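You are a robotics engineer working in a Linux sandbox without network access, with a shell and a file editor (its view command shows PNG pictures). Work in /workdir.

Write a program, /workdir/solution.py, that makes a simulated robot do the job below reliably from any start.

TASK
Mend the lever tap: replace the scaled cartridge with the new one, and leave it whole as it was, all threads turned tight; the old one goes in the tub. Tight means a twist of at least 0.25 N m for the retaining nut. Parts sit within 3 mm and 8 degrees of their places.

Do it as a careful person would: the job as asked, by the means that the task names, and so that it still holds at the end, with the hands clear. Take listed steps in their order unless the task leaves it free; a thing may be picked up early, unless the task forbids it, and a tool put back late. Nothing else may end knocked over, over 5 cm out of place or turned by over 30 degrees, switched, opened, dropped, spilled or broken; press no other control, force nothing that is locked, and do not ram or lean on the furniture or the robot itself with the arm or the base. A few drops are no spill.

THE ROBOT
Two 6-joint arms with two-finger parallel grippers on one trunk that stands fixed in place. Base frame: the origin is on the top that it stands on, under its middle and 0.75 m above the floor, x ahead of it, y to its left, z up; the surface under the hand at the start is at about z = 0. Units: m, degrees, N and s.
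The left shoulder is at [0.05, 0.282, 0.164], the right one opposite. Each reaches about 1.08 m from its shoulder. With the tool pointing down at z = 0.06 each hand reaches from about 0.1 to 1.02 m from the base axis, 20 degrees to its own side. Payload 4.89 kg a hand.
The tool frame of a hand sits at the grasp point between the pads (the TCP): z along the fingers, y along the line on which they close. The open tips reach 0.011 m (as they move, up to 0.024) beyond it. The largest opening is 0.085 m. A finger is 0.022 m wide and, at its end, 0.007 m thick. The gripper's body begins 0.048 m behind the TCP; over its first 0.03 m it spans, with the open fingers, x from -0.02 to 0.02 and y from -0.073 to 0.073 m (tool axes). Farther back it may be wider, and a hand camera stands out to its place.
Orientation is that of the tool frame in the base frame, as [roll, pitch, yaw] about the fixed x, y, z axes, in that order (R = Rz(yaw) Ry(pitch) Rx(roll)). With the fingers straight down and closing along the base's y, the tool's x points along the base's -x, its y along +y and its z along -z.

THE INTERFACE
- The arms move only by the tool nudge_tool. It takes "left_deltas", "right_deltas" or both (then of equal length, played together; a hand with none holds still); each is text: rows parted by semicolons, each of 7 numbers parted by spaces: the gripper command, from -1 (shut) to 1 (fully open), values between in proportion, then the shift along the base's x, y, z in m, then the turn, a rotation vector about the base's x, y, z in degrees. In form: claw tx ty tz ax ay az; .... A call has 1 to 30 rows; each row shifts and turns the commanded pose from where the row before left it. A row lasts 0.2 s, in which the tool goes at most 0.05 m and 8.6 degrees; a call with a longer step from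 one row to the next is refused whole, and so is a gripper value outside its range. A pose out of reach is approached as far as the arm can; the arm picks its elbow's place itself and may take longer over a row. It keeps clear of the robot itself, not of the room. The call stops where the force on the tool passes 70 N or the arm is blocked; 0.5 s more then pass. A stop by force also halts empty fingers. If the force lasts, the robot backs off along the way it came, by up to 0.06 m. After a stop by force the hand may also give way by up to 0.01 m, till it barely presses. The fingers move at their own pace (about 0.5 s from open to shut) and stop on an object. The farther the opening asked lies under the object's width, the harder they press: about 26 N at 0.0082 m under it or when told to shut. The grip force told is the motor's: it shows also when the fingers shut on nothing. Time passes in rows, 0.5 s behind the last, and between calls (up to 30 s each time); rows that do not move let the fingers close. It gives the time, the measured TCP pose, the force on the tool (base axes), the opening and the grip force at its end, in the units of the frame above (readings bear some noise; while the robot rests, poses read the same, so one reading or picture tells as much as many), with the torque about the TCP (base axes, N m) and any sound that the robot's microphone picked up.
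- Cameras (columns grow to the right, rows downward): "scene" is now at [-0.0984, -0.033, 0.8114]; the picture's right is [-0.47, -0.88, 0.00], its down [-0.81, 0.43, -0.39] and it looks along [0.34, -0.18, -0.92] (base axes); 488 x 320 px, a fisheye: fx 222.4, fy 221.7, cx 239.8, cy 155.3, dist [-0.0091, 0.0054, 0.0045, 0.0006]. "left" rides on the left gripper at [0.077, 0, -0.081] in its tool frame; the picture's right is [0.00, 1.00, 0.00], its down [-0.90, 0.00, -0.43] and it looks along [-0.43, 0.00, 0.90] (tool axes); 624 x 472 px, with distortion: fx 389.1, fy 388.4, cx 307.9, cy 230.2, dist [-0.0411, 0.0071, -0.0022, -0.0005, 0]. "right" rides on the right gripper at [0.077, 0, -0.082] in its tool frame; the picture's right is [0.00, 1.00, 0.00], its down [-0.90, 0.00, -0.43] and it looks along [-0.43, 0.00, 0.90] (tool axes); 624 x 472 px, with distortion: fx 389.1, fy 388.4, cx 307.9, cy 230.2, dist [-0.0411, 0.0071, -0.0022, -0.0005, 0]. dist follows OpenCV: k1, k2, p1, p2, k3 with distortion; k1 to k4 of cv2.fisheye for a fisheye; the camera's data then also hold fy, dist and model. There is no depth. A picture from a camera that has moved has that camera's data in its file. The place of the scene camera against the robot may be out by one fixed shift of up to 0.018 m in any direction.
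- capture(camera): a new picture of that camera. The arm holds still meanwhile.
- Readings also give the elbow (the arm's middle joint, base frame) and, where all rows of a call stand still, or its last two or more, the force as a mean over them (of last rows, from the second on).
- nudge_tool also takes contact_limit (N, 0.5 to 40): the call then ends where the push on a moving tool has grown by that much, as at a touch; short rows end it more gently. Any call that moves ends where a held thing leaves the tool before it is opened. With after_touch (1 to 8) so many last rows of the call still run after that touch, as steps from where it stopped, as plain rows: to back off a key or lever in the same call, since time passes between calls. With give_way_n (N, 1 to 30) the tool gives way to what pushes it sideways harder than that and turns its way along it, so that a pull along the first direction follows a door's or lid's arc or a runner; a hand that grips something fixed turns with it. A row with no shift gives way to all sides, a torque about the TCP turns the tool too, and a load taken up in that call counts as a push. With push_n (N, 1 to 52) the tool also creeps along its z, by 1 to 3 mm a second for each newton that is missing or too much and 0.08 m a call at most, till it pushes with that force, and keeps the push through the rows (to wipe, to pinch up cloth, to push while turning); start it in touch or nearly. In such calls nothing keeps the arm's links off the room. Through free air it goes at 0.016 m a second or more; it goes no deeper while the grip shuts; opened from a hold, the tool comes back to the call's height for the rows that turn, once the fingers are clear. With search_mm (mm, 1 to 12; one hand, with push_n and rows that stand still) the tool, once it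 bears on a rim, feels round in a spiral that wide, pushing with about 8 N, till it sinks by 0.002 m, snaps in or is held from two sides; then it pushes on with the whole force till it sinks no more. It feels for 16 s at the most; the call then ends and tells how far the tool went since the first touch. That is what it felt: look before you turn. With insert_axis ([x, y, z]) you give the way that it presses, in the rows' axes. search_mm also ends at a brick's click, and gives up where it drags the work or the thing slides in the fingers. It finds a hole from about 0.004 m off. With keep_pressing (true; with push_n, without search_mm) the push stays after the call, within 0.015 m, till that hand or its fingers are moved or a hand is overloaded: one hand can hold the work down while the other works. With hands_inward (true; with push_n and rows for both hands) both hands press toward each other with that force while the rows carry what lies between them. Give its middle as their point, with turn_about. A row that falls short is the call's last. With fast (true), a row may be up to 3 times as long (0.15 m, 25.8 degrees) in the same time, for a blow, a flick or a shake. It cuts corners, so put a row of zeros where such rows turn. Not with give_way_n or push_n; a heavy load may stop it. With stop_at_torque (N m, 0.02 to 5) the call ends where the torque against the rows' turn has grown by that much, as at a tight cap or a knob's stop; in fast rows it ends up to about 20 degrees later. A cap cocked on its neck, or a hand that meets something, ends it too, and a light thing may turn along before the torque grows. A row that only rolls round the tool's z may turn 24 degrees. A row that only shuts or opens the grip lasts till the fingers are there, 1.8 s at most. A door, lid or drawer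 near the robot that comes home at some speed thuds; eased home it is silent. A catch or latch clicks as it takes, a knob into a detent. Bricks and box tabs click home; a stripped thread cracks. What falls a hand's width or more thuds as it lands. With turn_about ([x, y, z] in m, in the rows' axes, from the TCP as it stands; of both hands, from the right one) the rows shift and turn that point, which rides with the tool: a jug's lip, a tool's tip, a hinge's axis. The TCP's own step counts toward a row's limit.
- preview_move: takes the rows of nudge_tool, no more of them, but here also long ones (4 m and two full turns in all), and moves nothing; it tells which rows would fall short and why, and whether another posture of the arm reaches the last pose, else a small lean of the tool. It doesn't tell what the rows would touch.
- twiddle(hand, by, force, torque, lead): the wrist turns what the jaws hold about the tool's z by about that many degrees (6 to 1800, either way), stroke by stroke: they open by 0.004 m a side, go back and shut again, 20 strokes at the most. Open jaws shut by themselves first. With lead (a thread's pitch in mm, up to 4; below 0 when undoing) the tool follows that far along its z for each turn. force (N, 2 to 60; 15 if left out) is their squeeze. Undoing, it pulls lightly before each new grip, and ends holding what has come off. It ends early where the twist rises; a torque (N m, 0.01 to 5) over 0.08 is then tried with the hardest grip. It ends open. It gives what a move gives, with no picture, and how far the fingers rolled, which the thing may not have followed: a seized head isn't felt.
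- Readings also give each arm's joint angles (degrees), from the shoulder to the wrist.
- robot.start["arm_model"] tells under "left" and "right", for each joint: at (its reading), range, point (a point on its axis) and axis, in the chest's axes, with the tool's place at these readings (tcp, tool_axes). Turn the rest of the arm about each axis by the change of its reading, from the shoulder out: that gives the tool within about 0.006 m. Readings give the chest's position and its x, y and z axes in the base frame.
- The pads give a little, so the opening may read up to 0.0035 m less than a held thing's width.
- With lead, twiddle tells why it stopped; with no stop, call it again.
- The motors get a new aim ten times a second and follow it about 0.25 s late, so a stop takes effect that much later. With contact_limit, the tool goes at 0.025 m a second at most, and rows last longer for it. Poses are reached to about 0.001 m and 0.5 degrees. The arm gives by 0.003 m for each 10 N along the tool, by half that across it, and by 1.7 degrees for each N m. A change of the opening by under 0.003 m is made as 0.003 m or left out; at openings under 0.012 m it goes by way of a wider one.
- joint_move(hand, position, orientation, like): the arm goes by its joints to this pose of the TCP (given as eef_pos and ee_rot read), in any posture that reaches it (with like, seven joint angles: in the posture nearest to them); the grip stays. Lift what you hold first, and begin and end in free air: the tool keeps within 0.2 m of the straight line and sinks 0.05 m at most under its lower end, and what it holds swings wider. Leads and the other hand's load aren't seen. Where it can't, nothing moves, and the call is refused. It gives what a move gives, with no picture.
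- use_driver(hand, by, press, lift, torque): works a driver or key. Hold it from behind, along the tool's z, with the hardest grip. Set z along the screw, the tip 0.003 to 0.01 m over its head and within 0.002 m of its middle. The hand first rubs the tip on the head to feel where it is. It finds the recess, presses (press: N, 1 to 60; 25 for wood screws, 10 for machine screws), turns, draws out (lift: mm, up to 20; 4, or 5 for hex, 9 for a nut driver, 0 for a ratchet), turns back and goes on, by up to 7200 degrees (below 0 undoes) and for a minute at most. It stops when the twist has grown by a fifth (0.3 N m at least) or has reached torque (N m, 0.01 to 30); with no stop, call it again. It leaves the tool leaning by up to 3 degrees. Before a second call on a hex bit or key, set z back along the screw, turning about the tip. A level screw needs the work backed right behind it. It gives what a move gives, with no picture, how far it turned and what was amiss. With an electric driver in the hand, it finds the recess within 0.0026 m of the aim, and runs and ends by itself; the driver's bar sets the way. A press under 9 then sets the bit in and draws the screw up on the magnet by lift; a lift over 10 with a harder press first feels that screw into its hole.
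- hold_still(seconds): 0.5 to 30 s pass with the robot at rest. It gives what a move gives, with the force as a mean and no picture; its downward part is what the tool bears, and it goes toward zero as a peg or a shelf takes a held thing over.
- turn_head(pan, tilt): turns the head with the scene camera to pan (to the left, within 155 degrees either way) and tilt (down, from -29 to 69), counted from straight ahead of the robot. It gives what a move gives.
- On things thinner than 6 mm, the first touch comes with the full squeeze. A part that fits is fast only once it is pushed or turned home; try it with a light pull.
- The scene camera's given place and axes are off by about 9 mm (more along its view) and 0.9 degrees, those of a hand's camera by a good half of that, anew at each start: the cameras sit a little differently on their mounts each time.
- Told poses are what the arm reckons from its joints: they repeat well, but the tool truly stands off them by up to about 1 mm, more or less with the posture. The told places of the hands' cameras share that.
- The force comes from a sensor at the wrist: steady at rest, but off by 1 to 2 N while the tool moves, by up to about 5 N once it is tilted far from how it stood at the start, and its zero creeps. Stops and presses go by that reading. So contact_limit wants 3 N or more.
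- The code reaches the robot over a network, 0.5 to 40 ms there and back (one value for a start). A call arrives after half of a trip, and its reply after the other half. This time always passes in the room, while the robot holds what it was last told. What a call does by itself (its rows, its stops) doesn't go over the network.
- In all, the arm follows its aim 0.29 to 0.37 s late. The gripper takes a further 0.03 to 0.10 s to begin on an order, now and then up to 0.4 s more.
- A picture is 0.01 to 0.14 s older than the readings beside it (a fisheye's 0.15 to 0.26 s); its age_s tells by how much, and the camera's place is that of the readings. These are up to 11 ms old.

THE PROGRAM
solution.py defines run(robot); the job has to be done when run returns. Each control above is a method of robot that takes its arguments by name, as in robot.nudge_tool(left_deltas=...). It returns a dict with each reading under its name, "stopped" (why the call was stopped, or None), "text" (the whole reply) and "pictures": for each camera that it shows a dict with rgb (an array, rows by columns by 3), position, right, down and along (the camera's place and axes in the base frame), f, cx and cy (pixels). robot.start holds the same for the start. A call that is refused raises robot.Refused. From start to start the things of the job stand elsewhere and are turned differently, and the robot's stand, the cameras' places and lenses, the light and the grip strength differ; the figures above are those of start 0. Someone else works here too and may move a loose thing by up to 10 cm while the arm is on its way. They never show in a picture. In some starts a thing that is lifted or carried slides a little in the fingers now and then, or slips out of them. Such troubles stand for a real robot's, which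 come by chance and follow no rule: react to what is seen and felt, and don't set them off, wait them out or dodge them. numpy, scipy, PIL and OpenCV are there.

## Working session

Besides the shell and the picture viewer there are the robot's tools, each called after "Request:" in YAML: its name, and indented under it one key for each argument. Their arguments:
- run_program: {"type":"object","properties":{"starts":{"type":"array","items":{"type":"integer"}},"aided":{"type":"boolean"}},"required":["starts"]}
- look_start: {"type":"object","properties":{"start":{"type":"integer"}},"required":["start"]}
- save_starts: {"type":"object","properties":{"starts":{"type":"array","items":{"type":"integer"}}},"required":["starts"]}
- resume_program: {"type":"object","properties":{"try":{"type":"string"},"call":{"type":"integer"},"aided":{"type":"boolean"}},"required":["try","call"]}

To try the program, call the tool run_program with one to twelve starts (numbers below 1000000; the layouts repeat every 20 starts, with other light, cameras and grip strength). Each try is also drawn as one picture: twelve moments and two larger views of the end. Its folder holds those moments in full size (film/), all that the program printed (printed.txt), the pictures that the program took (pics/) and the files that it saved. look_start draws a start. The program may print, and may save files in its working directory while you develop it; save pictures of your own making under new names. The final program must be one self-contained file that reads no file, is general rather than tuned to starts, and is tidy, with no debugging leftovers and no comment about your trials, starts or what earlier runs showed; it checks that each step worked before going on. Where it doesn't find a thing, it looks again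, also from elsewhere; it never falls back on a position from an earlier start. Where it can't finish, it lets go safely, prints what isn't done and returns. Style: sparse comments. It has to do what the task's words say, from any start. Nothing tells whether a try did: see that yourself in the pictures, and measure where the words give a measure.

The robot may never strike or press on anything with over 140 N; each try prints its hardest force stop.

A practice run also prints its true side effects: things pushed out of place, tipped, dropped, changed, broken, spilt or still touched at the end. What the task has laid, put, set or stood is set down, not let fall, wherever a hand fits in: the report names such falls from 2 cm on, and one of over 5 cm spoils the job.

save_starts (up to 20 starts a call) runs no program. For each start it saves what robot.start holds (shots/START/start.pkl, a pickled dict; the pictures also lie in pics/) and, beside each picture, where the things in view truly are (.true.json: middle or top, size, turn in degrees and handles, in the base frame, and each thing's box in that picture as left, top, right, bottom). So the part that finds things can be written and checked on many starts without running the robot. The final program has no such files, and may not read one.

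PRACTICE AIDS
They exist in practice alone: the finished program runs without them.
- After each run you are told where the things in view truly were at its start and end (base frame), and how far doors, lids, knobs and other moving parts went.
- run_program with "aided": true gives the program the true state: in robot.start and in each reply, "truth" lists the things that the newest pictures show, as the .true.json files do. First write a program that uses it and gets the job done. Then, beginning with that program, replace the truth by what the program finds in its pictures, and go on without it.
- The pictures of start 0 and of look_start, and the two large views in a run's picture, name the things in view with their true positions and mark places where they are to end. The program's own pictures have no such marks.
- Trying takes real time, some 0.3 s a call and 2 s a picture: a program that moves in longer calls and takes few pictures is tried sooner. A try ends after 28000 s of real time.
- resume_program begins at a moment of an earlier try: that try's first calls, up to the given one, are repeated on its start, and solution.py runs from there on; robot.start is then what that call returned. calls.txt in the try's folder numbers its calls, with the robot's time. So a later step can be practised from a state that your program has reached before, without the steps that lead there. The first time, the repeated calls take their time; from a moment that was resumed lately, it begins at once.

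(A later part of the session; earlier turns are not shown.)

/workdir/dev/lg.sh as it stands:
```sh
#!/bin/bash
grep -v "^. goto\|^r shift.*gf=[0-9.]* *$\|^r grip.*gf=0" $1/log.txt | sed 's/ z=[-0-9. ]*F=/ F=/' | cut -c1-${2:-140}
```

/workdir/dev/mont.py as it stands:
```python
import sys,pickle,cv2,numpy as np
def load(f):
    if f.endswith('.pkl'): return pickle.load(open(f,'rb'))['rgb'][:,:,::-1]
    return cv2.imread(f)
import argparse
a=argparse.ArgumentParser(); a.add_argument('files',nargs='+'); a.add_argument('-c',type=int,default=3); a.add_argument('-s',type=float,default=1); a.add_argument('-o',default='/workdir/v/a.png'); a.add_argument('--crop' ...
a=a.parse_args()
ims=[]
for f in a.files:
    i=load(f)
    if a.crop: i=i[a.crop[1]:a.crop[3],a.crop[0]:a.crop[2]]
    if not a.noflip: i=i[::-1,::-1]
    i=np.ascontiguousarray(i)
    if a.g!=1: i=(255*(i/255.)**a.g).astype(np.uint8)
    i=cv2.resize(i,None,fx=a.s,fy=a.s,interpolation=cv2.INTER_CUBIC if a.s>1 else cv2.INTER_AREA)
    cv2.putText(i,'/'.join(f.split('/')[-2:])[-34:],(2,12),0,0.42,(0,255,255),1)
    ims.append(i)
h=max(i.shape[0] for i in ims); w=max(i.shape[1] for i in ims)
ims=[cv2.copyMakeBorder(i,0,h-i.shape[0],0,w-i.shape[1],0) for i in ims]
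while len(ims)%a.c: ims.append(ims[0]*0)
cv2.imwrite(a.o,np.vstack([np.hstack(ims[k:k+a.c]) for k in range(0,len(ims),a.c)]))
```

Request:
run_program:
  starts: [5,7,17,9]
  aided: true

```text
start 5: the program ran to its end; ended at 232 s after 203 calls; force stops 0; side effects: mix new is still touched; picture: runs/014_start5/film.png
truly, at the start (base frame, m): new cartridge middle [0.17, 0.249, 0.041], turned -173.0 degrees; shroud middle [0.26, 0.12, 0.094], turned -90.0 degrees; tap lever middle [0.23, 0.12, 0.124], turned -90.0 degrees; scrap tray top [0.22, -0.045, 0.009], turned -90.0 degrees; dry dropping middle [0.477, 0.57, 0.385], turned -39.0 degrees; dry dropping middle [0.54, 0.606, 0.387], turned -50.0 degrees; bottle seat middle [0.613, 0.496, 0.353], turned -92.0 degrees; red hot water paddle middle [0.454, 0.551, 0.2], turned to -0.0 degrees (shut 0.0, open 20.0); blue cold water paddle middle [0.45, 0.448, 0.2], turned to -0.0 degrees (shut 0.0, open 20.0); water dispenser middle [0.59, 0.497, 0.193], turned -92.0 degrees; leaflet middle [0.559, -0.087, 0.133], turned -100.0 degrees; lever tap middle [0.236, 0.12, 0.048], turned -90.0 degrees; lever tap kit board middle [0.285, 0.12, 0.003], turned -90.0 degrees; tub middle [0.22, -0.045, 0.02], turned -90.0 degrees; drip tray grille middle [0.482, 0.501, 0.028], turned -92.0 degrees; grey and yellow cloth middle [0.573, 0.223, 0.011], its own corners [[0.491, 0.29, 0.003], [0.442, 0.295, 0.003], [0.55, 0.328, 0.003], [0.482, 0.255, 0.008]], 32% lying open
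truly, at the end (base frame, m): new cartridge middle [0.259, 0.12, 0.125], turned -90.0 degrees; thrust ring middle [0.311, 0.015, 0.008], turned -90.0 degrees; retaining nut middle [0.36, 0.235, 0.017], turned 143.0 degrees; shroud middle [0.375, -0.015, 0.02], turned -90.0 degrees; tap lever middle [0.346, -0.125, 0.02], turned -90.0 degrees; scaled cartridge middle [0.219, -0.045, 0.045], turned -90.0 degrees; scrap tray top [0.22, -0.045, 0.009], turned -90.0 degrees; lever tap middle [0.236, 0.119, 0.048], turned -90.0 degrees; lever tap kit board middle [0.285, 0.12, 0.003], turned -90.0 degrees; tub middle [0.22, -0.045, 0.02], turned -90.0 degrees; grey and yellow cloth middle [0.573, 0.223, 0.011], its own corners [[0.491, 0.29, 0.003], [0.442, 0.295, 0.003], [0.55, 0.328, 0.003], [0.482, 0.255, 0.008]], 32% lying open; leaflet middle [0.559, -0.087, 0.133], turned -100.0 degrees; blue cold water paddle middle [0.45, 0.448, 0.2], turned to -0.0 degrees (shut 0.0, open 20.0)
truly, parts that move: red hot water paddle turns from 0 (shut) to 20 (open) degrees: -0 at the start, -0 to -0 on the way, -0 at the end; blue cold water paddle turns from 0 (shut) to 20 (open) degrees: -0 at the start, -0 to -0 on the way, -0 at the end; left window turns from 0 (shut) to 35 (open) degrees: 0 at the start, 0 to 0 on the way, 0 at the end
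ABORT stuck new cartridge

start 7: the program ran to its end; ended at 439 s after 350 calls; force stops 0; side effects: none; picture: runs/014_start7/film.png
truly, at the start (base frame, m): new cartridge middle [0.134, 0.159, 0.041], turned 81.0 degrees; shroud middle [0.21, 0.02, 0.094], turned -90.0 degrees; tap lever middle [0.179, 0.02, 0.124], turned -90.0 degrees; scrap tray top [0.17, -0.145, 0.009], turned -90.0 degrees; dry dropping middle [0.453, 0.297, 0.386], turned -90.0 degrees; bottle seat middle [0.563, 0.396, 0.353], turned -92.0 degrees; blue cold water paddle middle [0.4, 0.348, 0.2], turned to -0.0 degrees (shut 0.0, open 20.0); red hot water paddle middle [0.404, 0.451, 0.2], turned to -0.0 degrees (shut 0.0, open 20.0); water dispenser middle [0.54, 0.397, 0.193], turned -92.0 degrees; leaflet middle [0.553, -0.184, 0.133], turned -94.0 degrees; drip tray grille middle [0.432, 0.401, 0.028], turned -92.0 degrees; drip tray middle [0.432, 0.401, 0.019], turned -92.0 degrees; grey and yellow cloth middle [0.523, 0.123, 0.011], its own corners [[0.441, 0.19, 0.003], [0.392, 0.195, 0.003], [0.5, 0.228, 0.003], [0.432, 0.155, 0.008]], 32% lying open
truly, at the end (base frame, m): shroud middle [0.211, 0.021, 0.095], turned -90.0 degrees; tap lever middle [0.18, 0.021, 0.125], turned -90.0 degrees; scaled cartridge middle [0.169, -0.146, 0.045], turned -86.0 degrees; scrap tray top [0.17, -0.145, 0.009], turned -90.0 degrees; lever tap middle [0.186, 0.02, 0.048], turned -90.0 degrees; lever tap kit board middle [0.235, 0.02, 0.003], turned -90.0 degrees; tub middle [0.17, -0.145, 0.02], turned -90.0 degrees; dry dropping middle [0.453, 0.297, 0.386], turned -90.0 degrees; blue cold water paddle middle [0.4, 0.348, 0.2], turned to -0.0 degrees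 (shut 0.0, open 20.0); grey and yellow cloth middle [0.523, 0.123, 0.011], its own corners [[0.441, 0.19, 0.003], [0.392, 0.195, 0.003], [0.5, 0.228, 0.003], [0.432, 0.155, 0.008]], 32% lying open; leaflet middle [0.553, -0.184, 0.133], turned -94.0 degrees
truly, parts that move: blue cold water paddle turns from 0 (shut) to 20 (open) degrees: -0 at the start, -0 to -0 on the way, -0 at the end; red hot water paddle turns from 0 (shut) to 20 (open) degrees: -0 at the start, -0 to -0 on the way, -0 at the end; left window handle turns from 0 (shut) to 90 (open) degrees: 0 at the start, 0 to 0 on the way, 0 at the end; right window handle turns from 0 (shut) to 90 (open) degrees: 0 at the start, 0 to 0 on the way, 0 at the end

start 17: the program ran to its end; ended at 246 s after 205 calls; force stops 0; side effects: mix new is still touched; picture: runs/014_start17/film.png
truly, at the start (base frame, m): new cartridge middle [0.192, 0.248, 0.041], turned -42.0 degrees; shroud middle [0.21, 0.07, 0.094], turned -90.0 degrees; tap lever middle [0.179, 0.07, 0.124], turned -90.0 degrees; scrap tray top [0.17, -0.095, 0.009], turned -90.0 degrees; blue cold water paddle middle [0.4, 0.398, 0.2], turned to -0.0 degrees (shut 0.0, open 20.0); bottle seat middle [0.563, 0.446, 0.353], turned -92.0 degrees; red hot water paddle middle [0.404, 0.501, 0.2], turned to -0.0 degrees (shut 0.0, open 20.0); water dispenser middle [0.54, 0.447, 0.193], turned -92.0 degrees; leaflet middle [0.539, -0.169, 0.133], turned -93.0 degrees; drip tray grille middle [0.432, 0.452, 0.028], turned -92.0 degrees; drip tray middle [0.432, 0.452, 0.019], turned -92.0 degrees; lever tap middle [0.185, 0.07, 0.048], turned -90.0 degrees; lever tap kit board middle [0.235, 0.07, 0.003],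 turned -90.0 degrees; grey and yellow cloth middle [0.523, 0.173, 0.011], its own corners [[0.441, 0.24, 0.003], [0.392, 0.245, 0.003], [0.5, 0.278, 0.003], [0.432, 0.205, 0.008]], 32% lying open; tub middle [0.17, -0.095, 0.02], turned -90.0 degrees
truly, at the end (base frame, m): new cartridge middle [0.21, 0.07, 0.125], turned -90.0 degrees; thrust ring middle [0.263, -0.035, 0.008], turned -89.0 degrees; retaining nut middle [0.31, 0.185, 0.017], turned 147.0 degrees; shroud middle [0.326, -0.066, 0.02], turned -90.0 degrees; tap lever middle [0.295, -0.176, 0.02], turned -90.0 degrees; scaled cartridge middle [0.171, -0.096, 0.045], turned -90.0 degrees; scrap tray top [0.171, -0.096, 0.009], turned -90.0 degrees; lever tap middle [0.188, 0.068, 0.048], turned -90.0 degrees; lever tap kit board middle [0.236, 0.069, 0.003], turned -90.0 degrees; tub middle [0.171, -0.096, 0.02], turned -90.0 degrees; grey and yellow cloth middle [0.523, 0.173, 0.011], its own corners [[0.441, 0.24, 0.003], [0.392, 0.245, 0.003], [0.5, 0.278, 0.003], [0.432, 0.205, 0.008]], 32% lying open; blue cold water paddle middle [0.4, 0.398, 0.2], turned to -0.0 degrees (shut 0.0, open 20.0); leaflet middle [0.539, -0.169, 0.133], turned -93.0 degrees
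truly, parts that move: blue cold water paddle turns from 0 (shut) to 20 (open) degrees: -0 at the start, -0 to -0 on the way, -0 at the end; red hot water paddle turns from 0 (shut) to 20 (open) degrees: -0 at the start, -0 to -0 on the way, -0 at the end; left window handle turns from 0 (shut) to 90 (open) degrees: 0 at the start, 0 to 0 on the way, 0 at the end; right window handle turns from 0 (shut) to 90 (open) degrees: 0 at the start, 0 to 0 on the way, 0 at the end; left window turns from 0 (shut) to 35 (open) degrees: 0 at the start, 0 to 0 on the way, 0 at the end
ABORT stuck new cartridge

start 9: the program ran to its end; ended at 186 s after 146 calls; force stops 0; side effects: mix old is still touched; mix ring is still touched; picture: runs/014_start9/film.png
truly, at the start (base frame, m): new cartridge middle [0.278, 0.13, 0.041], turned 142.0 degrees; shroud middle [0.26, 0.02, 0.094], turned -90.0 degrees; tap lever middle [0.229, 0.02, 0.124], turned -90.0 degrees; scrap tray top [0.22, -0.145, 0.009], turned -90.0 degrees; dry dropping middle [0.503, 0.297, 0.386], turned -90.0 degrees; bottle seat middle [0.613, 0.396, 0.353], turned -92.0 degrees; blue cold water paddle middle [0.45, 0.348, 0.2], turned to -0.0 degrees (shut 0.0, open 20.0); red hot water paddle middle [0.454, 0.451, 0.2], turned to -0.0 degrees (shut 0.0, open 20.0); water dispenser middle [0.59, 0.397, 0.193], turned -92.0 degrees; leaflet middle [0.547, -0.234, 0.133], turned -96.0 degrees; drip tray grille middle [0.482, 0.401, 0.028], turned -92.0 degrees; drip tray middle [0.482, 0.401, 0.019], turned -92.0 degrees; grey and yellow cloth middle [0.573, 0.123, 0.011], its own corners [[0.491, 0.19, 0.003], [0.442, 0.195, 0.003], [0.55, 0.228, 0.003], [0.482, 0.155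, 0.008]], 32% lying open
truly, at the end (base frame, m): new cartridge middle [0.278, 0.13, 0.041], turned 142.0 degrees; thrust ring middle [0.26, 0.026, 0.124], turned -90.0 degrees; retaining nut middle [0.36, 0.134, 0.017], turned 156.0 degrees; shroud middle [0.375, -0.116, 0.02], turned -90.0 degrees; tap lever middle [0.345, -0.225, 0.02], turned -90.0 degrees; scaled cartridge middle [0.258, 0.02, 0.11], turned -90.0 degrees; scrap tray top [0.22, -0.145, 0.009], turned -90.0 degrees; lever tap middle [0.235, 0.019, 0.048], turned -90.0 degrees; lever tap kit board middle [0.285, 0.02, 0.003], turned -90.0 degrees; tub middle [0.22, -0.145, 0.02], turned -90.0 degrees; grey and yellow cloth middle [0.573, 0.123, 0.011], its own corners [[0.491, 0.19, 0.003], [0.442, 0.195, 0.003], [0.55, 0.228, 0.003], [0.482, 0.155, 0.008]], 32% lying open; leaflet middle [0.547, -0.234, 0.133], turned -96.0 degrees; blue cold water paddle middle [0.45, 0.348, 0.2], turned to -0.0 degrees (shut 0.0, open 20.0); dry dropping middle [0.503, 0.297, 0.386], turned -90.0 degrees
truly, parts that move: blue cold water paddle turns from 0 (shut) to 20 (open) degrees: -0 at the start, -0 to -0 on the way, -0 at the end; red hot water paddle turns from 0 (shut) to 20 (open) degrees: -0 at the start, -0 to -0 on the way, -0 at the end; left window handle turns from 0 (shut) to 90 (open) degrees: 0 at the start, 0 to 0 on the way, 0 at the end
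ABORT lifted thrust ring
```

```bash
cd /workdir; awk '/hover new cartridge/{f=1} f' runs/014_start7/log.txt > /tmp/l.txt; mkdir -p /tmp/x; cp /tmp/l.txt /tmp/x/log.txt; dev/lg.sh /tmp/x 150 | sed 's/ w=[0-9]*//'; tail -n 1 runs/014_start7/log.txt
```

```text
   # hover new cartridge: rel=[  2.4   0.3 -86.3] [0.134, 0.159, 0.041] yaw=81.0 tilt=0
joints [69.7, 17.7, 0.0, 103.0, 121.1, 90.0, 70.0]
r grip t=236.6 p=132.0 159.3 81.9 yaw=170.9 F=-0.3 0.3 -0.2 T=-0.06 -0.02 0.01 gap=9.9 gf=37.9  
   # grip new cartridge: rel=[  2.   -0.3 -40.9] [0.134, 0.159, 0.041] yaw=81.0 tilt=0
r lift t=238.1 p=132.0 159.1 92.2 yaw=170.9 F=0.1 0.1 -1.0 T=-0.02 0.00 -0.02 gap=9.9 gf=37.3  
r lift t=240.4 p=131.9 159.5 171.9 yaw=170.9 F=-0.8 0.7 -1.2 T=-0.10 -0.11 -0.02 gap=9.9 gf=38.0  
r lift t=241.3 p=132.0 158.9 178.3 yaw=170.9 F=0.2 0.4 -1.4 T=-0.06 0.02 -0.01 gap=9.9 gf=37.2  
   # lifted new cartridge: rel=[  2.    0.1 -41.3] [0.134, 0.159, 0.137] yaw=82.0 tilt=0
   # above new cartridge: rel=[ -1.7  -0.4 -40.5] [0.208, 0.02, 0.138] yaw=-89.0 tilt=0
r insert t=252.8 p=209.9 20.5 129.8 yaw=-0.1 F=-0.1 0.3 0.1 T=-0.09 -0.01 0.00 gap=9.9 gf=37.9 ['STOP : the force on the tool changed ']
   # inserted new cartridge: rel=[ -1.9   0.5 -40.8] [0.208, 0.021, 0.089] yaw=-89.0 tilt=0
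r push t=254.1 p=210.0 20.6 129.6 yaw=-0.1 F=-1.0 -1.1 6.8 T=-0.16 0.02 0.01 gap=9.9 gf=37.7  
   # left new cartridge: rel=[ -1.7   0.8 -83.1] [0.208, 0.021, 0.089] yaw=-89.0 tilt=0
   # hover thrust ring: rel=[  0.5   0.1 -66.2] [0.26, -0.085, 0.008] yaw=-90.0 tilt=0
joints [39.1, -2.1, 0.0, 136.2, 134.1, 90.1, 38.7]
r grip t=267.1 p=260.2 -86.0 27.2 yaw=0.2 F=-6.3 4.3 23.2 T=0.61 0.05 0.06 gap=42.9 gf=6.0  
r grip t=268.2 p=260.6 -84.9 27.8 yaw=0.0 F=-4.0 7.5 23.0 T=0.58 0.01 0.16 gap=38.7 gf=37.5  
   # grip thrust ring: rel=[ -0.6  -0.1 -18.8] [0.26, -0.085, 0.009] yaw=-90.0 tilt=3
r lift t=271.1 p=259.9 -88.9 151.2 yaw=-0.3 F=-0.7 0.1 -0.9 T=-0.03 -0.11 -0.01 gap=38.7 gf=38.4  
   # lifted thrust ring: rel=[  0.1  -1.1 -19.2] [0.26, -0.09, 0.132] yaw=-90.0 tilt=5
   # above thrust ring: rel=[  0.2  -0.1 -18.4] [0.21, 0.02, 0.14] yaw=-90.0 tilt=3
r insert t=280.4 p=210.0 20.2 118.6 yaw=-0.3 F=0.0 0.3 0.6 T=-0.04 -0.03 0.01 gap=38.7 gf=37.8 ['STOP : the force on the tool changed ']
   # inserted thrust ring: rel=[  0.   -0.2 -18.6] [0.21, 0.02, 0.1] yaw=-90.0 tilt=3
   # left thrust ring: rel=[  0.2  -0.2 -64.8] [0.21, 0.02, 0.099] yaw=-90.0 tilt=0
   # hover retaining nut: rel=[ -0.3   0.3 -57. ] [0.31, 0.135, 0.017] yaw=144.0 tilt=0
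joints [52.9, 24.8, 0.0, 101.9, 126.8, 89.9, 53.2]
r grip t=293.9 p=310.2 135.4 28.7 yaw=0.1 F=0.2 0.2 0.6 T=-0.05 -0.01 0.00 gap=50.9 gf=37.6  
   # grip retaining nut: rel=[ -0.2  -0.4 -11.7] [0.31, 0.135, 0.017] yaw=144.0 tilt=0
r lift t=296.8 p=310.0 134.5 158.8 yaw=0.1 F=-0.3 0.0 -1.3 T=-0.01 -0.05 -0.02 gap=50.9 gf=37.1  
   # lifted retaining nut: rel=[ -1.    0.5 -11.8] [0.309, 0.135, 0.147] yaw=144.0 tilt=0
   # above retaining nut: rel=[ -0.3  -0.3 -12.4] [0.209, 0.02, 0.146] yaw=144.0 tilt=0
r insert t=306.7 p=210.1 20.2 112.4 yaw=0.1 F=1.1 -0.7 -1.0 T=-0.13 0.08 0.00 gap=50.9 gf=37.5 ['STOP : the force on the tool changed ']
   # inserted retaining nut: rel=[ -0.1  -0.2 -11.4] [0.21, 0.02, 0.101] yaw=142.0 tilt=0
r push t=308.1 p=209.8 20.0 112.6 yaw=0.1 F=3.1 -1.5 -0.8 T=-0.04 0.00 0.00 gap=50.9 gf=38.2  
r roll t=310.7 p=209.9 20.0 112.2 yaw=-179.7 F=2.2 0.2 -0.8 T=-0.05 -0.11 0.00 gap=50.9 gf=37.8  
r roll t=314.6 p=210.0 19.9 110.4 yaw=-120.1 F=3.8 -0.1 -3.7 T=-0.01 -0.08 0.05 gap=50.9 gf=37.4  
   # screwed: rel=[  0.    0.1 -12.4] [0.21, 0.02, 0.098] yaw=22.0 tilt=0
r grip t=321.4 p=209.0 19.9 111.6 yaw=-179.7 F=0.1 -3.1 1.0 T=-0.08 0.01 -0.01 gap=50.6 gf=38.0  
r roll t=325.2 p=209.5 19.3 110.0 yaw=-119.9 F=-0.4 -3.0 3.2 T=-0.04 -0.05 0.04 gap=50.6 gf=37.6  
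   # screwed: rel=[  0.5   0.7 -13. ] [0.21, 0.02, 0.097] yaw=82.0 tilt=0
r grip t=332.0 p=209.6 20.0 109.5 yaw=-179.8 F=-0.4 -1.0 0.2 T=0.09 -0.07 -0.01 gap=50.9 gf=36.9  
r roll t=335.9 p=209.4 20.1 108.2 yaw=-120.2 F=0.1 -2.8 0.5 T=-0.06 -0.10 0.06 gap=50.9 gf=37.7  
   # screwed: rel=[  0.6  -0.1 -12.2] [0.21, 0.02, 0.096] yaw=142.0 tilt=0
r grip t=342.2 p=209.7 20.2 108.2 yaw=-179.8 F=-0.7 0.4 -0.1 T=-0.09 -0.11 0.01 gap=50.9 gf=37.5  
r roll t=346.1 p=209.5 20.0 107.1 yaw=-120.0 F=-1.5 -2.9 0.9 T=-0.22 -0.43 0.03 gap=50.9 gf=37.8  
   # screwed: rel=[  0.5   0.  -13.1] [0.21, 0.02, 0.094] yaw=-159.0 tilt=0
r grip t=352.4 p=209.3 20.2 107.2 yaw=-179.8 F=0.2 1.5 0.0 T=-0.15 -0.18 -0.02 gap=50.6 gf=37.9  
r roll t=355.9 p=209.6 19.9 105.6 yaw=-108.3 F=0.3 2.7 -0.1 T=-0.24 -0.40 -0.54 gap=49.9 gf=37.5 ['STOP : the torque grew by the amount ']
   # screwed: rel=[  0.4   0.1 -12.6] [0.21, 0.02, 0.093] yaw=-85.0 tilt=0
r roll t=357.2 p=209.6 19.9 105.6 yaw=-108.0 F=0.2 -0.1 0.5 T=0.13 0.33 0.38 gap=49.9 gf=37.4  
r roll t=358.5 p=209.6 19.8 105.5 yaw=-109.8 F=0.2 -0.5 0.8 T=-0.15 0.06 0.18 gap=49.9 gf=37.2  
r roll t=359.8 p=209.6 19.9 105.5 yaw=-111.8 F=-0.4 0.8 0.4 T=-0.04 -0.12 0.77 gap=49.9 gf=37.4  
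   # tight: rel=[  0.4   0.1 -12.5] [0.21, 0.02, 0.093] yaw=-88.0 tilt=0
   # left retaining nut: rel=[  0.5   0.1 -58. ] [0.21, 0.02, 0.093] yaw=-88.0 tilt=0
   # hover shroud: rel=[  0.6  -0.4 -53. ] [0.325, -0.115, 0.02] yaw=-90.0 tilt=0
joints [29.8, 0.1, 0.0, 134.2, 134.3, 90.1, 29.7]
r grip t=376.3 p=324.7 -115.3 28.6 yaw=0.1 F=0.5 0.6 -0.5 T=-0.12 0.01 0.01 gap=57.0 gf=37.8  
   # grip shroud: rel=[ 0.3  0.3 -8.6] [0.325, -0.115, 0.02] yaw=-90.0 tilt=0
r lift t=379.2 p=324.9 -115.5 158.2 yaw=0.1 F=-0.7 0.3 -1.0 T=-0.05 -0.09 0.00 gap=57.0 gf=37.3  
   # lifted shroud: rel=[ 1.1  0.5 -8.2] [0.326, -0.115, 0.15] yaw=-90.0 tilt=0
   # above shroud: rel=[ 1.1 -0.2 -8.8] [0.211, 0.02, 0.149] yaw=-90.0 tilt=1
r insert t=389.2 p=209.4 20.3 104.0 yaw=-0.3 F=-1.1 0.5 1.0 T=-0.04 -0.03 0.02 gap=57.0 gf=38.1 ['STOP : the force on the tool changed ']
   # inserted shroud: rel=[ 0.6 -0.3 -9. ] [0.21, 0.02, 0.095] yaw=-90.0 tilt=1
r push t=390.5 p=209.6 20.4 103.9 yaw=-0.3 F=-3.2 -0.3 2.8 T=0.02 0.04 0.01 gap=57.0 gf=37.7  
r push t=391.8 p=209.7 20.1 103.8 yaw=-0.3 F=-4.0 1.5 5.2 T=0.07 0.02 0.02 gap=57.0 gf=37.2  
r push t=393.1 p=209.7 20.3 103.7 yaw=-0.3 F=-4.5 -1.4 8.3 T=0.05 0.02 0.01 gap=57.0 gf=37.4  
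r push t=394.3 p=209.8 20.3 103.7 yaw=-0.3 F=-4.9 0.7 10.6 T=0.01 0.03 0.01 gap=57.0 gf=37.8  
r push t=395.6 p=209.7 20.2 103.7 yaw=-0.3 F=-2.6 0.2 12.7 T=0.00 0.05 0.02 gap=57.0 gf=37.7  
r push t=396.9 p=209.9 20.5 103.6 yaw=-0.3 F=-5.5 -2.9 16.0 T=-0.05 0.05 0.00 gap=57.0 gf=38.2  
r push t=398.2 p=209.8 20.5 103.6 yaw=-0.3 F=-3.3 -0.7 15.4 T=-0.02 0.03 0.00 gap=57.0 gf=37.7  
r push t=399.4 p=209.8 20.5 103.5 yaw=-0.3 F=-3.7 -0.8 18.0 T=-0.06 -0.02 0.01 gap=57.0 gf=37.6  
   # pushed: rel=[ 1.2 -0.5 -8.5] [0.211, 0.02, 0.095] yaw=-90.0 tilt=0
   # left shroud: rel=[ -0.4   0.5 -45.9] [0.21, 0.02, 0.095] yaw=-90.0 tilt=0
   # hover tap lever: rel=[-30.5  -0.3 -56.1] [0.295, -0.225, 0.02] yaw=-90.0 tilt=0
joints [12.3, -12.4, 0.0, 144.1, 131.6, 89.9, 12.0]
r grip t=413.5 p=325.6 -224.8 31.0 yaw=-0.3 F=-1.0 -0.1 0.2 T=0.00 -0.14 0.00 gap=45.4 gf=37.7  
   # grip tap lever: rel=[-30.6  -0.2 -11. ] [0.295, -0.225, 0.02] yaw=-90.0 tilt=0
r lift t=416.4 p=325.6 -225.0 160.6 yaw=-0.3 F=0.0 0.6 -1.9 T=-0.10 -0.02 -0.01 gap=45.4 gf=37.4  
   # lifted tap lever: rel=[-30.6   0.  -10.6] [0.295, -0.225, 0.15] yaw=-90.0 tilt=0
   # above tap lever: rel=[-30.7   0.  -10.7] [0.179, 0.02, 0.15] yaw=-90.0 tilt=1
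r insert t=424.1 p=209.9 20.3 136.5 yaw=-0.3 F=-0.4 0.4 0.5 T=-0.07 -0.06 0.01 gap=45.4 gf=37.7 ['STOP : the force on the tool changed ']
   # inserted tap lever: rel=[-29.9  -0.3 -11.5] [0.18, 0.02, 0.125] yaw=-90.0 tilt=1
r push t=425.5 p=209.9 20.3 136.5 yaw=-0.3 F=-0.1 0.4 0.4 T=-0.05 -0.03 0.00 gap=45.4 gf=37.5  
r push t=426.7 p=209.9 20.3 136.5 yaw=-0.3 F=-0.5 0.1 2.4 T=-0.08 -0.04 0.02 gap=45.4 gf=37.5  
r push t=428.0 p=210.0 20.4 136.4 yaw=-0.3 F=-0.6 -0.1 5.1 T=-0.12 -0.02 0.01 gap=45.4 gf=37.6  
r push t=429.3 p=210.1 20.2 136.4 yaw=-0.3 F=-1.2 1.4 7.5 T=-0.11 -0.04 0.01 gap=45.4 gf=38.3  
r push t=430.6 p=210.2 20.4 136.3 yaw=-0.3 F=-1.6 -1.1 10.4 T=-0.17 -0.01 0.02 gap=45.4 gf=38.0  
r push t=431.9 p=210.2 20.5 136.3 yaw=-0.3 F=-2.2 -1.8 12.8 T=-0.21 -0.01 0.01 gap=45.4 gf=37.9  
r push t=433.1 p=210.2 20.3 136.2 yaw=-0.3 F=-2.5 0.1 15.0 T=-0.19 0.01 0.01 gap=45.4 gf=38.1  
r push t=434.4 p=210.3 20.5 136.2 yaw=-0.3 F=-3.0 -2.5 18.0 T=-0.27 -0.01 0.02 gap=45.4 gf=37.8  
   # pushed: rel=[-30.3   0.5 -11.2] [0.18, 0.021, 0.125] yaw=-90.0 tilt=0
   # left tap lever: rel=[-30.3   1.7 -48.9] [0.18, 0.021, 0.125] yaw=-90.0 tilt=0
r shift w=820 t=439.2 p=209.8 19.4 273.2 yaw=-0.3 z=0.3 0.1 F=-0.2 0.3 -0.2 T=-0.05 -0.04 0.00 gap=66.6 gf=0.0  
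```

```bash
cd /workdir; for s in 5 17; do echo == $s; awk '/hover new cartridge/{f=1} f' runs/014_start$s/log.txt | sed 's/ w=[0-9]*//' | cut -c1-200 | tail -n 12; tail -n 2 runs/014_start$s/log.txt | grep -o "w=[0-9]*"; done; echo == 9; awk '/hover thrust ring/{f=1} f' runs/014_start9/log.txt | cut -c1-200; head -n 6 runs/014_start9/log.txt | cut -c1-200; grep -h -o "heard[^]]*" runs/014*/log.txt | sort | uniq -c; ls -l --time-style=full-iso runs/014*/log.txt
```

```text
== 5
   # grip new cartridge: rel=[  0.2   1.3 -42.1] [0.17, 0.248, 0.041] yaw=-173.0 tilt=0
r lift t=222.5 p=169.5 246.5 92.6 yaw=-83.0 z=-0.1 -0.4 F=-0.5 0.5 -1.3 T=-0.06 -0.04 0.00 gap=9.9 gf=25.8  
r lift t=224.7 p=169.8 246.8 172.7 yaw=-83.0 z=-0.1 -0.3 F=-0.4 0.7 -1.1 T=-0.09 -0.03 0.01 gap=9.9 gf=25.1  
r lift t=225.5 p=169.6 246.7 178.3 yaw=-83.0 z=-0.1 -0.3 F=-0.1 0.2 -0.6 T=-0.03 0.00 0.01 gap=9.9 gf=25.8  
   # lifted new cartridge: rel=[ -0.6   1.3 -42.3] [0.169, 0.248, 0.136] yaw=-173.0 tilt=0
r shift t=227.0 p=169.7 246.6 178.4 yaw=-0.2 z=0.3 -0.1 F=-0.3 0.1 -1.0 T=0.01 -0.04 -0.01 gap=9.9 gf=25.8  
r goto t=228.6 p=260.2 120.6 178.3 yaw=0.3 z=-0.2 -0.2 F=0.5 1.2 -0.7 T=-0.16 0.09 0.03 gap=9.9 gf=26.0  
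r goto t=229.4 p=260.2 119.6 179.1 yaw=-0.1 z=0.3 -0.1 F=-0.1 0.2 -0.9 T=-0.03 0.02 0.00 gap=9.9 gf=26.0  
r goto t=230.2 p=260.3 120.1 178.7 yaw=-0.1 z=-0.2 0.4 F=-0.1 0.7 0.1 T=-0.11 0.02 0.04 gap=9.9 gf=25.7  
   # above new cartridge: rel=[ -2.3   0.9 -42.7] [0.258, 0.121, 0.136] yaw=-90.0 tilt=1
r insert t=232.4 p=260.4 119.8 166.8 yaw=-0.1 z=-0.2 0.3 F=-0.3 -0.9 0.0 T=0.00 -0.07 0.01 gap=9.9 gf=25.5 ['STOP  the force on the tool changed b']
   # inserted new cartridge: rel=[ -1.4   0.2 -41.8] [0.259, 0.12, 0.125] yaw=-90.0 tilt=1
w=417
w=
w=
== 17
r grip t=234.5 p=193.9 248.5 82.7 yaw=48.3 z=-0.0 0.0 F=0.3 -0.4 -0.7 T=0.06 0.05 0.00 gap=14.8 gf=0.1 ['hardest press of base, trunk or arm so far: 47 N']
r grip t=235.6 p=193.9 248.4 82.7 yaw=48.3 z=-0.0 0.0 F=0.5 -0.6 -0.3 T=0.05 0.07 0.01 gap=10.0 gf=40.0 ['hardest press of base, trunk or arm so far: 47 N']
   # grip new cartridge: rel=[ -0.9  -1.4 -41.7] [0.193, 0.247, 0.041] yaw=-42.0 tilt=0
r lift t=237.2 p=193.9 248.3 92.2 yaw=48.3 z=-0.0 0.0 F=0.4 -0.1 -1.7 T=0.00 0.08 -0.04 gap=10.0 gf=39.9 ['hardest press of base, trunk or arm so far: 47 N']
r lift t=239.4 p=193.5 248.2 172.3 yaw=48.3 z=-0.0 0.0 F=0.4 -0.5 -1.3 T=0.06 0.05 -0.01 gap=10.0 gf=39.9 ['hardest press of base, trunk or arm so far: 47 N']
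r lift t=240.3 p=193.6 248.1 178.2 yaw=48.3 z=-0.0 0.0 F=0.5 -0.1 -1.6 T=0.03 0.09 -0.02 gap=10.0 gf=39.5 ['hardest press of base, trunk or arm so far: 47 N']
   # lifted new cartridge: rel=[ -0.6  -1.1 -42.2] [0.193, 0.247, 0.136] yaw=-42.0 tilt=0
r shift t=241.7 p=193.6 248.1 178.5 yaw=0.1 z=0.0 -0.1 F=0.5 0.0 -1.3 T=-0.01 0.08 -0.02 gap=10.0 gf=39.8 ['hardest press of base, trunk or arm so far: 47 N']
r goto t=243.5 p=210.1 70.3 178.5 yaw=-0.4 z=0.0 0.0 F=0.3 0.1 -1.6 T=-0.02 0.06 -0.01 gap=10.0 gf=40.0 ['hardest press of base, trunk or arm so far: 47 N']
   # above new cartridge: rel=[ -1.1  -0.3 -41.5] [0.209, 0.07, 0.137] yaw=-90.0 tilt=0
r insert t=245.7 p=211.1 69.9 167.3 yaw=-0.4 z=0.2 -0.1 F=1.4 -0.8 -0.1 T=-0.04 -0.05 0.02 gap=10.0 gf=39.6 ['hardest press of base, trunk or arm so far: 47 N', 'STOP  the force on the tool changed b'
   # inserted new cartridge: rel=[ -1.1   0.1 -42.3] [0.21, 0.07, 0.125] yaw=-90.0 tilt=0
w=440
w=
w=
== 9
   # hover thrust ring: rel=[  0.1  -1.3 -67.8] [0.26, 0.019, 0.099] yaw=-90.0 tilt=0
r goto w=342 t=180.2 p=259.9 20.4 120.3 yaw=-0.1 z=0.2 -0.4 F=-0.1 0.2 -0.3 T=-0.04 -0.02 0.00 gap=59.5 gf=0.0  
r goto w=343 t=181.1 p=259.9 20.3 120.3 yaw=-0.1 z=0.2 0.2 F=-0.2 0.1 0.1 T=-0.03 -0.03 0.00 gap=59.5 gf=0.0  
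r goto w=344 t=181.9 p=260.1 19.2 121.3 yaw=-0.1 z=-0.3 0.2 F=-0.7 -0.1 -0.1 T=-0.01 -0.11 -0.01 gap=59.5 gf=0.0  
r grip w=344 t=183.0 p=260.2 19.2 121.3 yaw=-0.1 z=-0.3 0.2 F=-0.4 -0.2 -0.4 T=0.00 -0.05 -0.01 gap=44.9 gf=0.1  
r grip w=346 t=184.0 p=260.2 19.2 121.4 yaw=-0.1 z=-0.3 0.2 F=-0.4 0.0 0.1 T=-0.03 -0.07 0.00 gap=38.4 gf=41.2  
   # grip thrust ring: rel=[ -0.2  -0.2 -21.4] [0.26, 0.019, 0.1] yaw=-90.0 tilt=0
r lift w=350 t=185.8 p=259.8 17.4 155.3 yaw=-0.1 z=-0.3 -0.8 F=-0.3 -2.3 -1.4 T=-0.15 0.00 -0.01 gap=15.6 gf=40.7 ['STOP  the held thing left the tool; t']
   # lifted thrust ring: rel=[  0.2   8.6 -31.3] [0.26, 0.026, 0.124] yaw=-90.0 tilt=24
l shift w=2 t=1.1 p=483.1 285.6 469.5 yaw=-0.0 z=0.1 -0.0 F=0.2 0.1 0.1 T=-0.02 0.04 0.00 gap=85.2 gf=0.1  
l goto w=4 t=2.5 p=439.5 284.6 620.4 yaw=0.0 z=0.2 0.0 F=0.3 0.0 0.5 T=0.01 0.05 -0.01 gap=85.2 gf=0.0  
l swing w=9 t=7.4 p=-81.9 796.7 620.3 yaw=130.2 z=0.1 0.1 F=0.5 0.4 -0.2 T=-0.06 0.09 -0.01 gap=85.2 gf=0.0  
[-130.1, -0.2, 0.0, 46.0, 45.7, 89.9, 0.0]
r shift w=21 t=14.4 p=514.0 -226.0 361.7 yaw=-0.1 z=0.1 -0.0 F=-0.1 0.0 -0.2 T=-0.01 -0.01 0.00 gap=85.2 gf=0.0  
r goto w=24 t=16.8 p=279.6 19.4 330.1 yaw=-0.1 z=-14.7 0.0 F=-0.2 0.6 -0.6 T=-0.11 -0.01 0.01 gap=85.2 gf=0.1  
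      8 heard: pop'
-rw-r--r-- 1 agent agent 24005 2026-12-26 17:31:14.903767707 +0000 runs/014_start17/log.txt
-rw-r--r-- 1 agent agent 21186 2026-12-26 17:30:51.798259114 +0000 runs/014_start5/log.txt
-rw-r--r-- 1 agent agent 35774 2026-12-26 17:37:34.206309719 +0000 runs/014_start7/log.txt
-rw-r--r-- 1 agent agent 14422 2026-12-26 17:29:44.348683244 +0000 runs/014_start9/log.txt
```

```bash
cd /workdir; python3 dev/mont.py runs/014_start5/room1.pkl runs/014_start5/room2.pkl runs/014_start5/room3.pkl -c 3 -s 1 --noflip -o v/b.png;  python3 dev/mont.py runs/014_start5/*abovenew*.pkl runs/014_start5/*insertednew*.pkl  runs/014_start17/*insertednew*.pkl runs/014_start7/*insertednew*.pkl runs/014_start9/*gripthr*.pkl runs/014_start9/*liftedthr*.pkl -c 3 -s 1.6 --crop 160 150 460 400 -g 0.7
```

```text
(no output)
```

View /workdir/v/a.png

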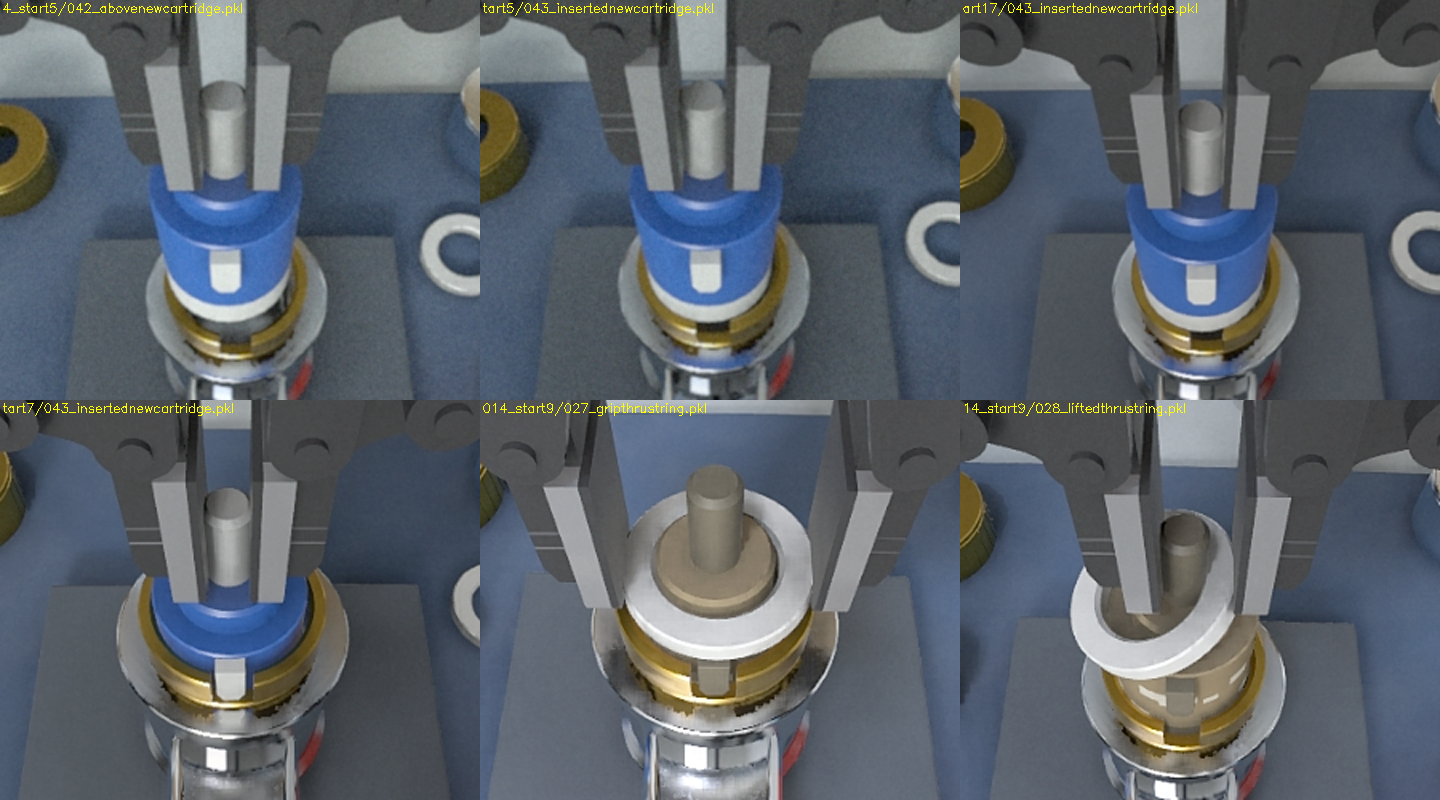

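View /workdir/v/b.png

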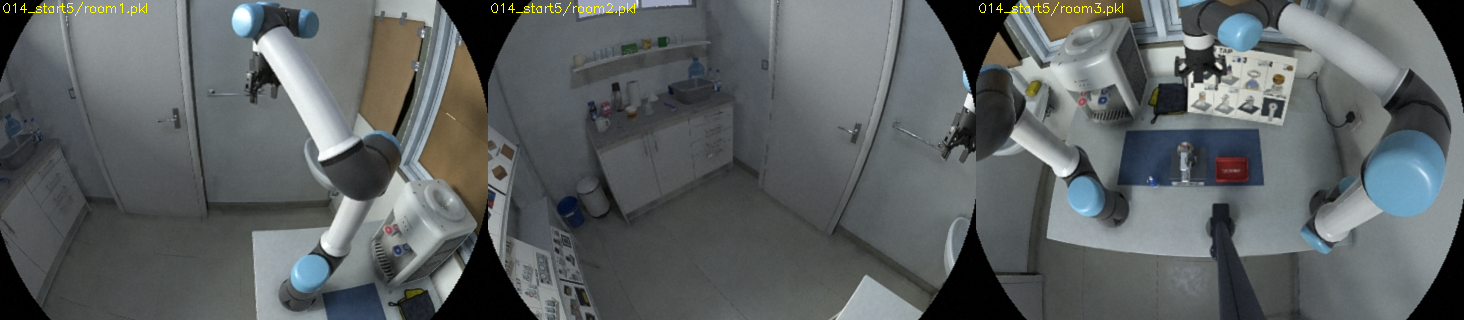

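```bash
cd /workdir; grep -n -B5 -A2 -m1 "hardest press" runs/014_start17/log.txt | cut -c1-260; echo; grep -B8 -A1 "grip thrust ring" runs/014_start7/log.txt | tail -n 10 | cut -c1-170;  grep -h "#" runs/014_start5/log.txt | cut -c1-110 | head -n 32; grep -h "pull" runs/014_start*/log.txt | cut -c1-170
```

```text
152-r grip w=385 t=207.8 p=210.4 69.5 130.9 yaw=-0.3 z=-0.0 -0.3 F=0.6 -0.1 -0.7 T=0.01 0.10 0.01 gap=14.8 gf=0.1  
153-r grip w=387 t=208.9 p=210.4 69.3 130.8 yaw=-0.3 z=-0.0 -0.4 F=0.6 -1.1 -0.9 T=-0.03 0.09 0.00 gap=10.0 gf=40.0  
154-   # grip scaled cartridge: rel=[  0.6  -0.3 -41.8] [0.211, 0.069, 0.089] yaw=-90.0 tilt=1
155-r lift w=390 t=210.8 p=210.0 69.4 183.5 yaw=-0.3 z=-0.0 -0.3 F=0.4 0.1 -1.4 T=-0.02 0.03 -0.01 gap=10.0 gf=40.3  
156-   # lifted scaled cartridge: rel=[  1.   -0.4 -41.5] [0.211, 0.069, 0.142] yaw=-90.0 tilt=1
157:r goto w=393 t=212.5 p=170.3 -94.7 181.2 yaw=-0.3 z=-0.3 -0.5 F=0.4 0.3 -1.4 T=-0.05 0.07 -0.01 gap=10.0 gf=40.0 ['the right forearm leant on something, up to 47 N', 'hardest press of base, trunk or arm so far: 46 N']
158-r goto w=394 t=213.6 p=169.7 -95.6 113.9 yaw=-0.3 z=-0.0 -0.3 F=0.5 0.3 -0.8 T=-0.02 0.07 0.01 gap=10.0 gf=39.1 ['the right forearm leant on something, up to 48 N', 'hardest press of base, trunk or arm so far: 47 N']
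159-   # carried scaled cartridge: rel=[  0.3  -0.4 -41.9] [0.17, -0.096, 0.072] yaw=-90.0 tilt=1

joints [39.1, -2.1, 0.0, 136.2, 134.1, 90.1, 38.7]
r shift w=460 t=261.4 p=259.5 -85.1 74.3 yaw=-0.1 z=0.2 -0.0 F=-0.2 -0.2 -0.4 T=0.03 -0.03 0.01 gap=59.5 gf=0.0  
r goto w=461 t=262.3 p=260.7 -84.3 73.1 yaw=-0.1 z=-0.3 0.0 F=-0.7 -0.3 -0.2 T=0.04 -0.11 0.00 gap=59.5 gf=0.1  
r goto w=463 t=263.4 p=259.8 -83.2 34.0 yaw=-0.0 z=0.1 0.8 F=-3.5 2.5 13.3 T=0.54 0.03 0.05 gap=61.1 gf=4.6  
r goto w=465 t=264.9 p=260.1 -83.5 33.2 yaw=0.2 z=0.1 1.5 F=-6.2 6.7 26.0 T=0.96 0.16 0.06 gap=61.4 gf=9.7  
r goto w=467 t=265.8 p=260.2 -82.7 32.7 yaw=0.3 z=0.1 0.9 F=-9.2 11.2 34.1 T=1.29 0.18 0.25 gap=62.7 gf=13.9  
r grip w=470 t=267.1 p=260.2 -86.0 27.2 yaw=0.2 z=-0.1 -0.5 F=-6.3 4.3 23.2 T=0.61 0.05 0.06 gap=42.9 gf=6.0  
r grip w=474 t=268.2 p=260.6 -84.9 27.8 yaw=0.0 z=0.1 -0.7 F=-4.0 7.5 23.0 T=0.58 0.01 0.16 gap=38.7 gf=37.5  
   # grip thrust ring: rel=[ -0.6  -0.1 -18.8] [0.26, -0.085, 0.009] yaw=-90.0 tilt=3
r lift w=480 t=271.1 p=259.9 -88.9 151.2 yaw=-0.3 z=-0.1 -2.2 F=-0.7 0.1 -0.9 T=-0.03 -0.11 -0.01 gap=38.7 gf=38.4  
   # hover tap lever: rel=[-29.7  -0.5 -55.5] [0.23, 0.12, 0.124] yaw=-90.0 tilt=0
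   # grip tap lever: rel=[-29.9  -0.3 -10.3] [0.23, 0.12, 0.124] yaw=-90.0 tilt=0
   # lifted tap lever: rel=[-29.9  -0.2 -10.5] [0.23, 0.12, 0.151] yaw=-90.0 tilt=0
   # carried tap lever: rel=[-30.1   0.8 -11. ] [0.346, -0.124, 0.045] yaw=-90.0 tilt=0
   # set tap lever: rel=[-29.7   0.8 -55.8] [0.346, -0.124, 0.02] yaw=-90.0 tilt=0
   # hover shroud: rel=[ -0.3  -0.1 -52.8] [0.26, 0.12, 0.094] yaw=-90.0 tilt=0
   # grip shroud: rel=[ 0.1  0.4 -8.4] [0.26, 0.12, 0.094] yaw=-90.0 tilt=0
   # lifted shroud: rel=[ 0.3  0.4 -8.5] [0.26, 0.12, 0.15] yaw=-90.0 tilt=0
   # carried shroud: rel=[-0.1  0.2 -8. ] [0.375, -0.015, 0.044] yaw=-90.0 tilt=0
   # set shroud: rel=[  0.3   0.3 -53.6] [0.375, -0.015, 0.02] yaw=-90.0 tilt=0
   # hover retaining nut: rel=[ -0.2  -0.5 -57. ] [0.26, 0.12, 0.093] yaw=-90.0 tilt=0
   # free: rel=[ -0.4  -0.2 -12.8] [0.262, 0.119, 0.103] yaw=-37.0 tilt=0
   # lifted retaining nut: rel=[  0.1   0.5 -13.3] [0.262, 0.119, 0.146] yaw=-37.0 tilt=0
   # carried retaining nut: rel=[  0.4   0.4 -13.1] [0.36, 0.235, 0.04] yaw=143.0 tilt=0
   # set retaining nut: rel=[  0.8   0.4 -58.1] [0.36, 0.235, 0.017] yaw=143.0 tilt=0
   # hover thrust ring: rel=[  1.   -1.6 -67.1] [0.261, 0.119, 0.099] yaw=-90.0 tilt=0
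   # grip thrust ring: rel=[  1.3  -0.2 -21.3] [0.261, 0.12, 0.1] yaw=-90.0 tilt=0
   # lifted thrust ring: rel=[  1.2  -0.4 -22. ] [0.261, 0.12, 0.137] yaw=-90.0 tilt=0
   # carried thrust ring: rel=[  1.7  -0.3 -21.8] [0.311, 0.015, 0.032] yaw=-90.0 tilt=0
   # set thrust ring: rel=[  1.6  -0.6 -66.2] [0.311, 0.015, 0.008] yaw=-90.0 tilt=0
   # hover scaled cartridge: rel=[ -0.9  -0.6 -87. ] [0.259, 0.12, 0.089] yaw=-90.0 tilt=0
   # grip scaled cartridge: rel=[ -1.2   0.  -41.7] [0.259, 0.12, 0.089] yaw=-90.0 tilt=0
   # lifted scaled cartridge: rel=[ -0.8  -0.1 -41.7] [0.259, 0.12, 0.142] yaw=-90.0 tilt=0
   # carried scaled cartridge: rel=[ -1.2   0.2 -40.8] [0.219, -0.045, 0.071] yaw=-90.0 tilt=0
   # set scaled cartridge: rel=[ -0.9   0.4 -86.5] [0.219, -0.045, 0.045] yaw=-90.0 tilt=0
   # hover new cartridge: rel=[ -0.7   0.4 -87.4] [0.17, 0.248, 0.041] yaw=-173.0 tilt=0
   # grip new cartridge: rel=[  0.2   1.3 -42.1] [0.17, 0.248, 0.041] yaw=-173.0 tilt=0
   # lifted new cartridge: rel=[ -0.6   1.3 -42.3] [0.169, 0.248, 0.136] yaw=-173.0 tilt=0
   # above new cartridge: rel=[ -2.3   0.9 -42.7] [0.258, 0.121, 0.136] yaw=-90.0 tilt=1
   # inserted new cartridge: rel=[ -1.4   0.2 -41.8] [0.259, 0.12, 0.125] yaw=-90.0 tilt=1
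r pull w=87 t=49.4 p=210.3 69.7 140.1 yaw=-0.1 z=0.2 -0.1 F=0.4 0.1 -1.7 T=0.02 0.06 0.00 gap=45.6 gf=39.8 ['heard: pop']
r pull w=137 t=73.7 p=210.7 70.1 108.0 yaw=-0.2 z=-0.0 -0.1 F=0.1 0.0 -0.9 T=-0.01 0.01 -0.01 gap=56.8 gf=39.8 ['heard: pop']
r pull w=331 t=166.7 p=214.0 67.6 115.6 yaw=-178.6 z=-0.0 0.8 F=-0.2 0.1 -1.8 T=-0.03 0.03 -0.03 gap=50.8 gf=39.6  
r pull w=82 t=46.2 p=259.9 120.2 139.9 yaw=-0.2 z=0.1 -0.1 F=0.1 0.4 -1.8 T=-0.05 0.01 0.01 gap=45.5 gf=25.6  
r pull w=126 t=67.4 p=259.7 119.8 108.2 yaw=0.3 z=0.2 0.2 F=0.0 0.3 -1.0 T=-0.04 0.01 0.02 gap=56.8 gf=25.2 ['heard: pop']
r pull w=310 t=157.4 p=262.4 119.2 115.8 yaw=-179.5 z=-0.1 -0.1 F=-0.5 0.5 -1.1 T=-0.07 -0.10 0.01 gap=50.8 gf=25.4  
r pull w=88 t=51.3 p=209.7 20.2 140.5 yaw=-0.1 z=0.4 -0.0 F=-0.3 0.5 -2.3 T=-0.07 -0.05 0.01 gap=45.4 gf=37.1 ['heard: pop']
r pull w=137 t=74.9 p=210.0 20.3 107.9 yaw=-0.2 z=0.0 0.2 F=-0.2 0.1 -0.2 T=-0.02 -0.04 0.00 gap=57.0 gf=37.6  
r pull w=334 t=170.0 p=209.9 20.1 115.7 yaw=180.0 z=0.1 -0.4 F=-0.4 0.6 -1.5 T=-0.08 -0.06 -0.01 gap=50.9 gf=37.2  
r pull w=83 t=48.5 p=260.0 20.4 140.5 yaw=-0.3 z=0.4 0.5 F=-0.3 0.2 -2.1 T=-0.04 -0.06 -0.02 gap=45.6 gf=40.7 ['heard: pop']
r pull w=131 t=71.5 p=260.0 19.8 107.4 yaw=-0.4 z=0.0 0.2 F=-0.1 -0.2 -1.2 T=0.00 0.00 0.00 gap=56.9 gf=40.8 ['heard: pop']
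r pull w=315 t=161.8 p=260.3 19.8 116.3 yaw=179.7 z=-0.0 -0.0 F=-0.1 0.3 -1.6 T=-0.06 -0.03 0.00 gap=50.9 gf=40.4  
```

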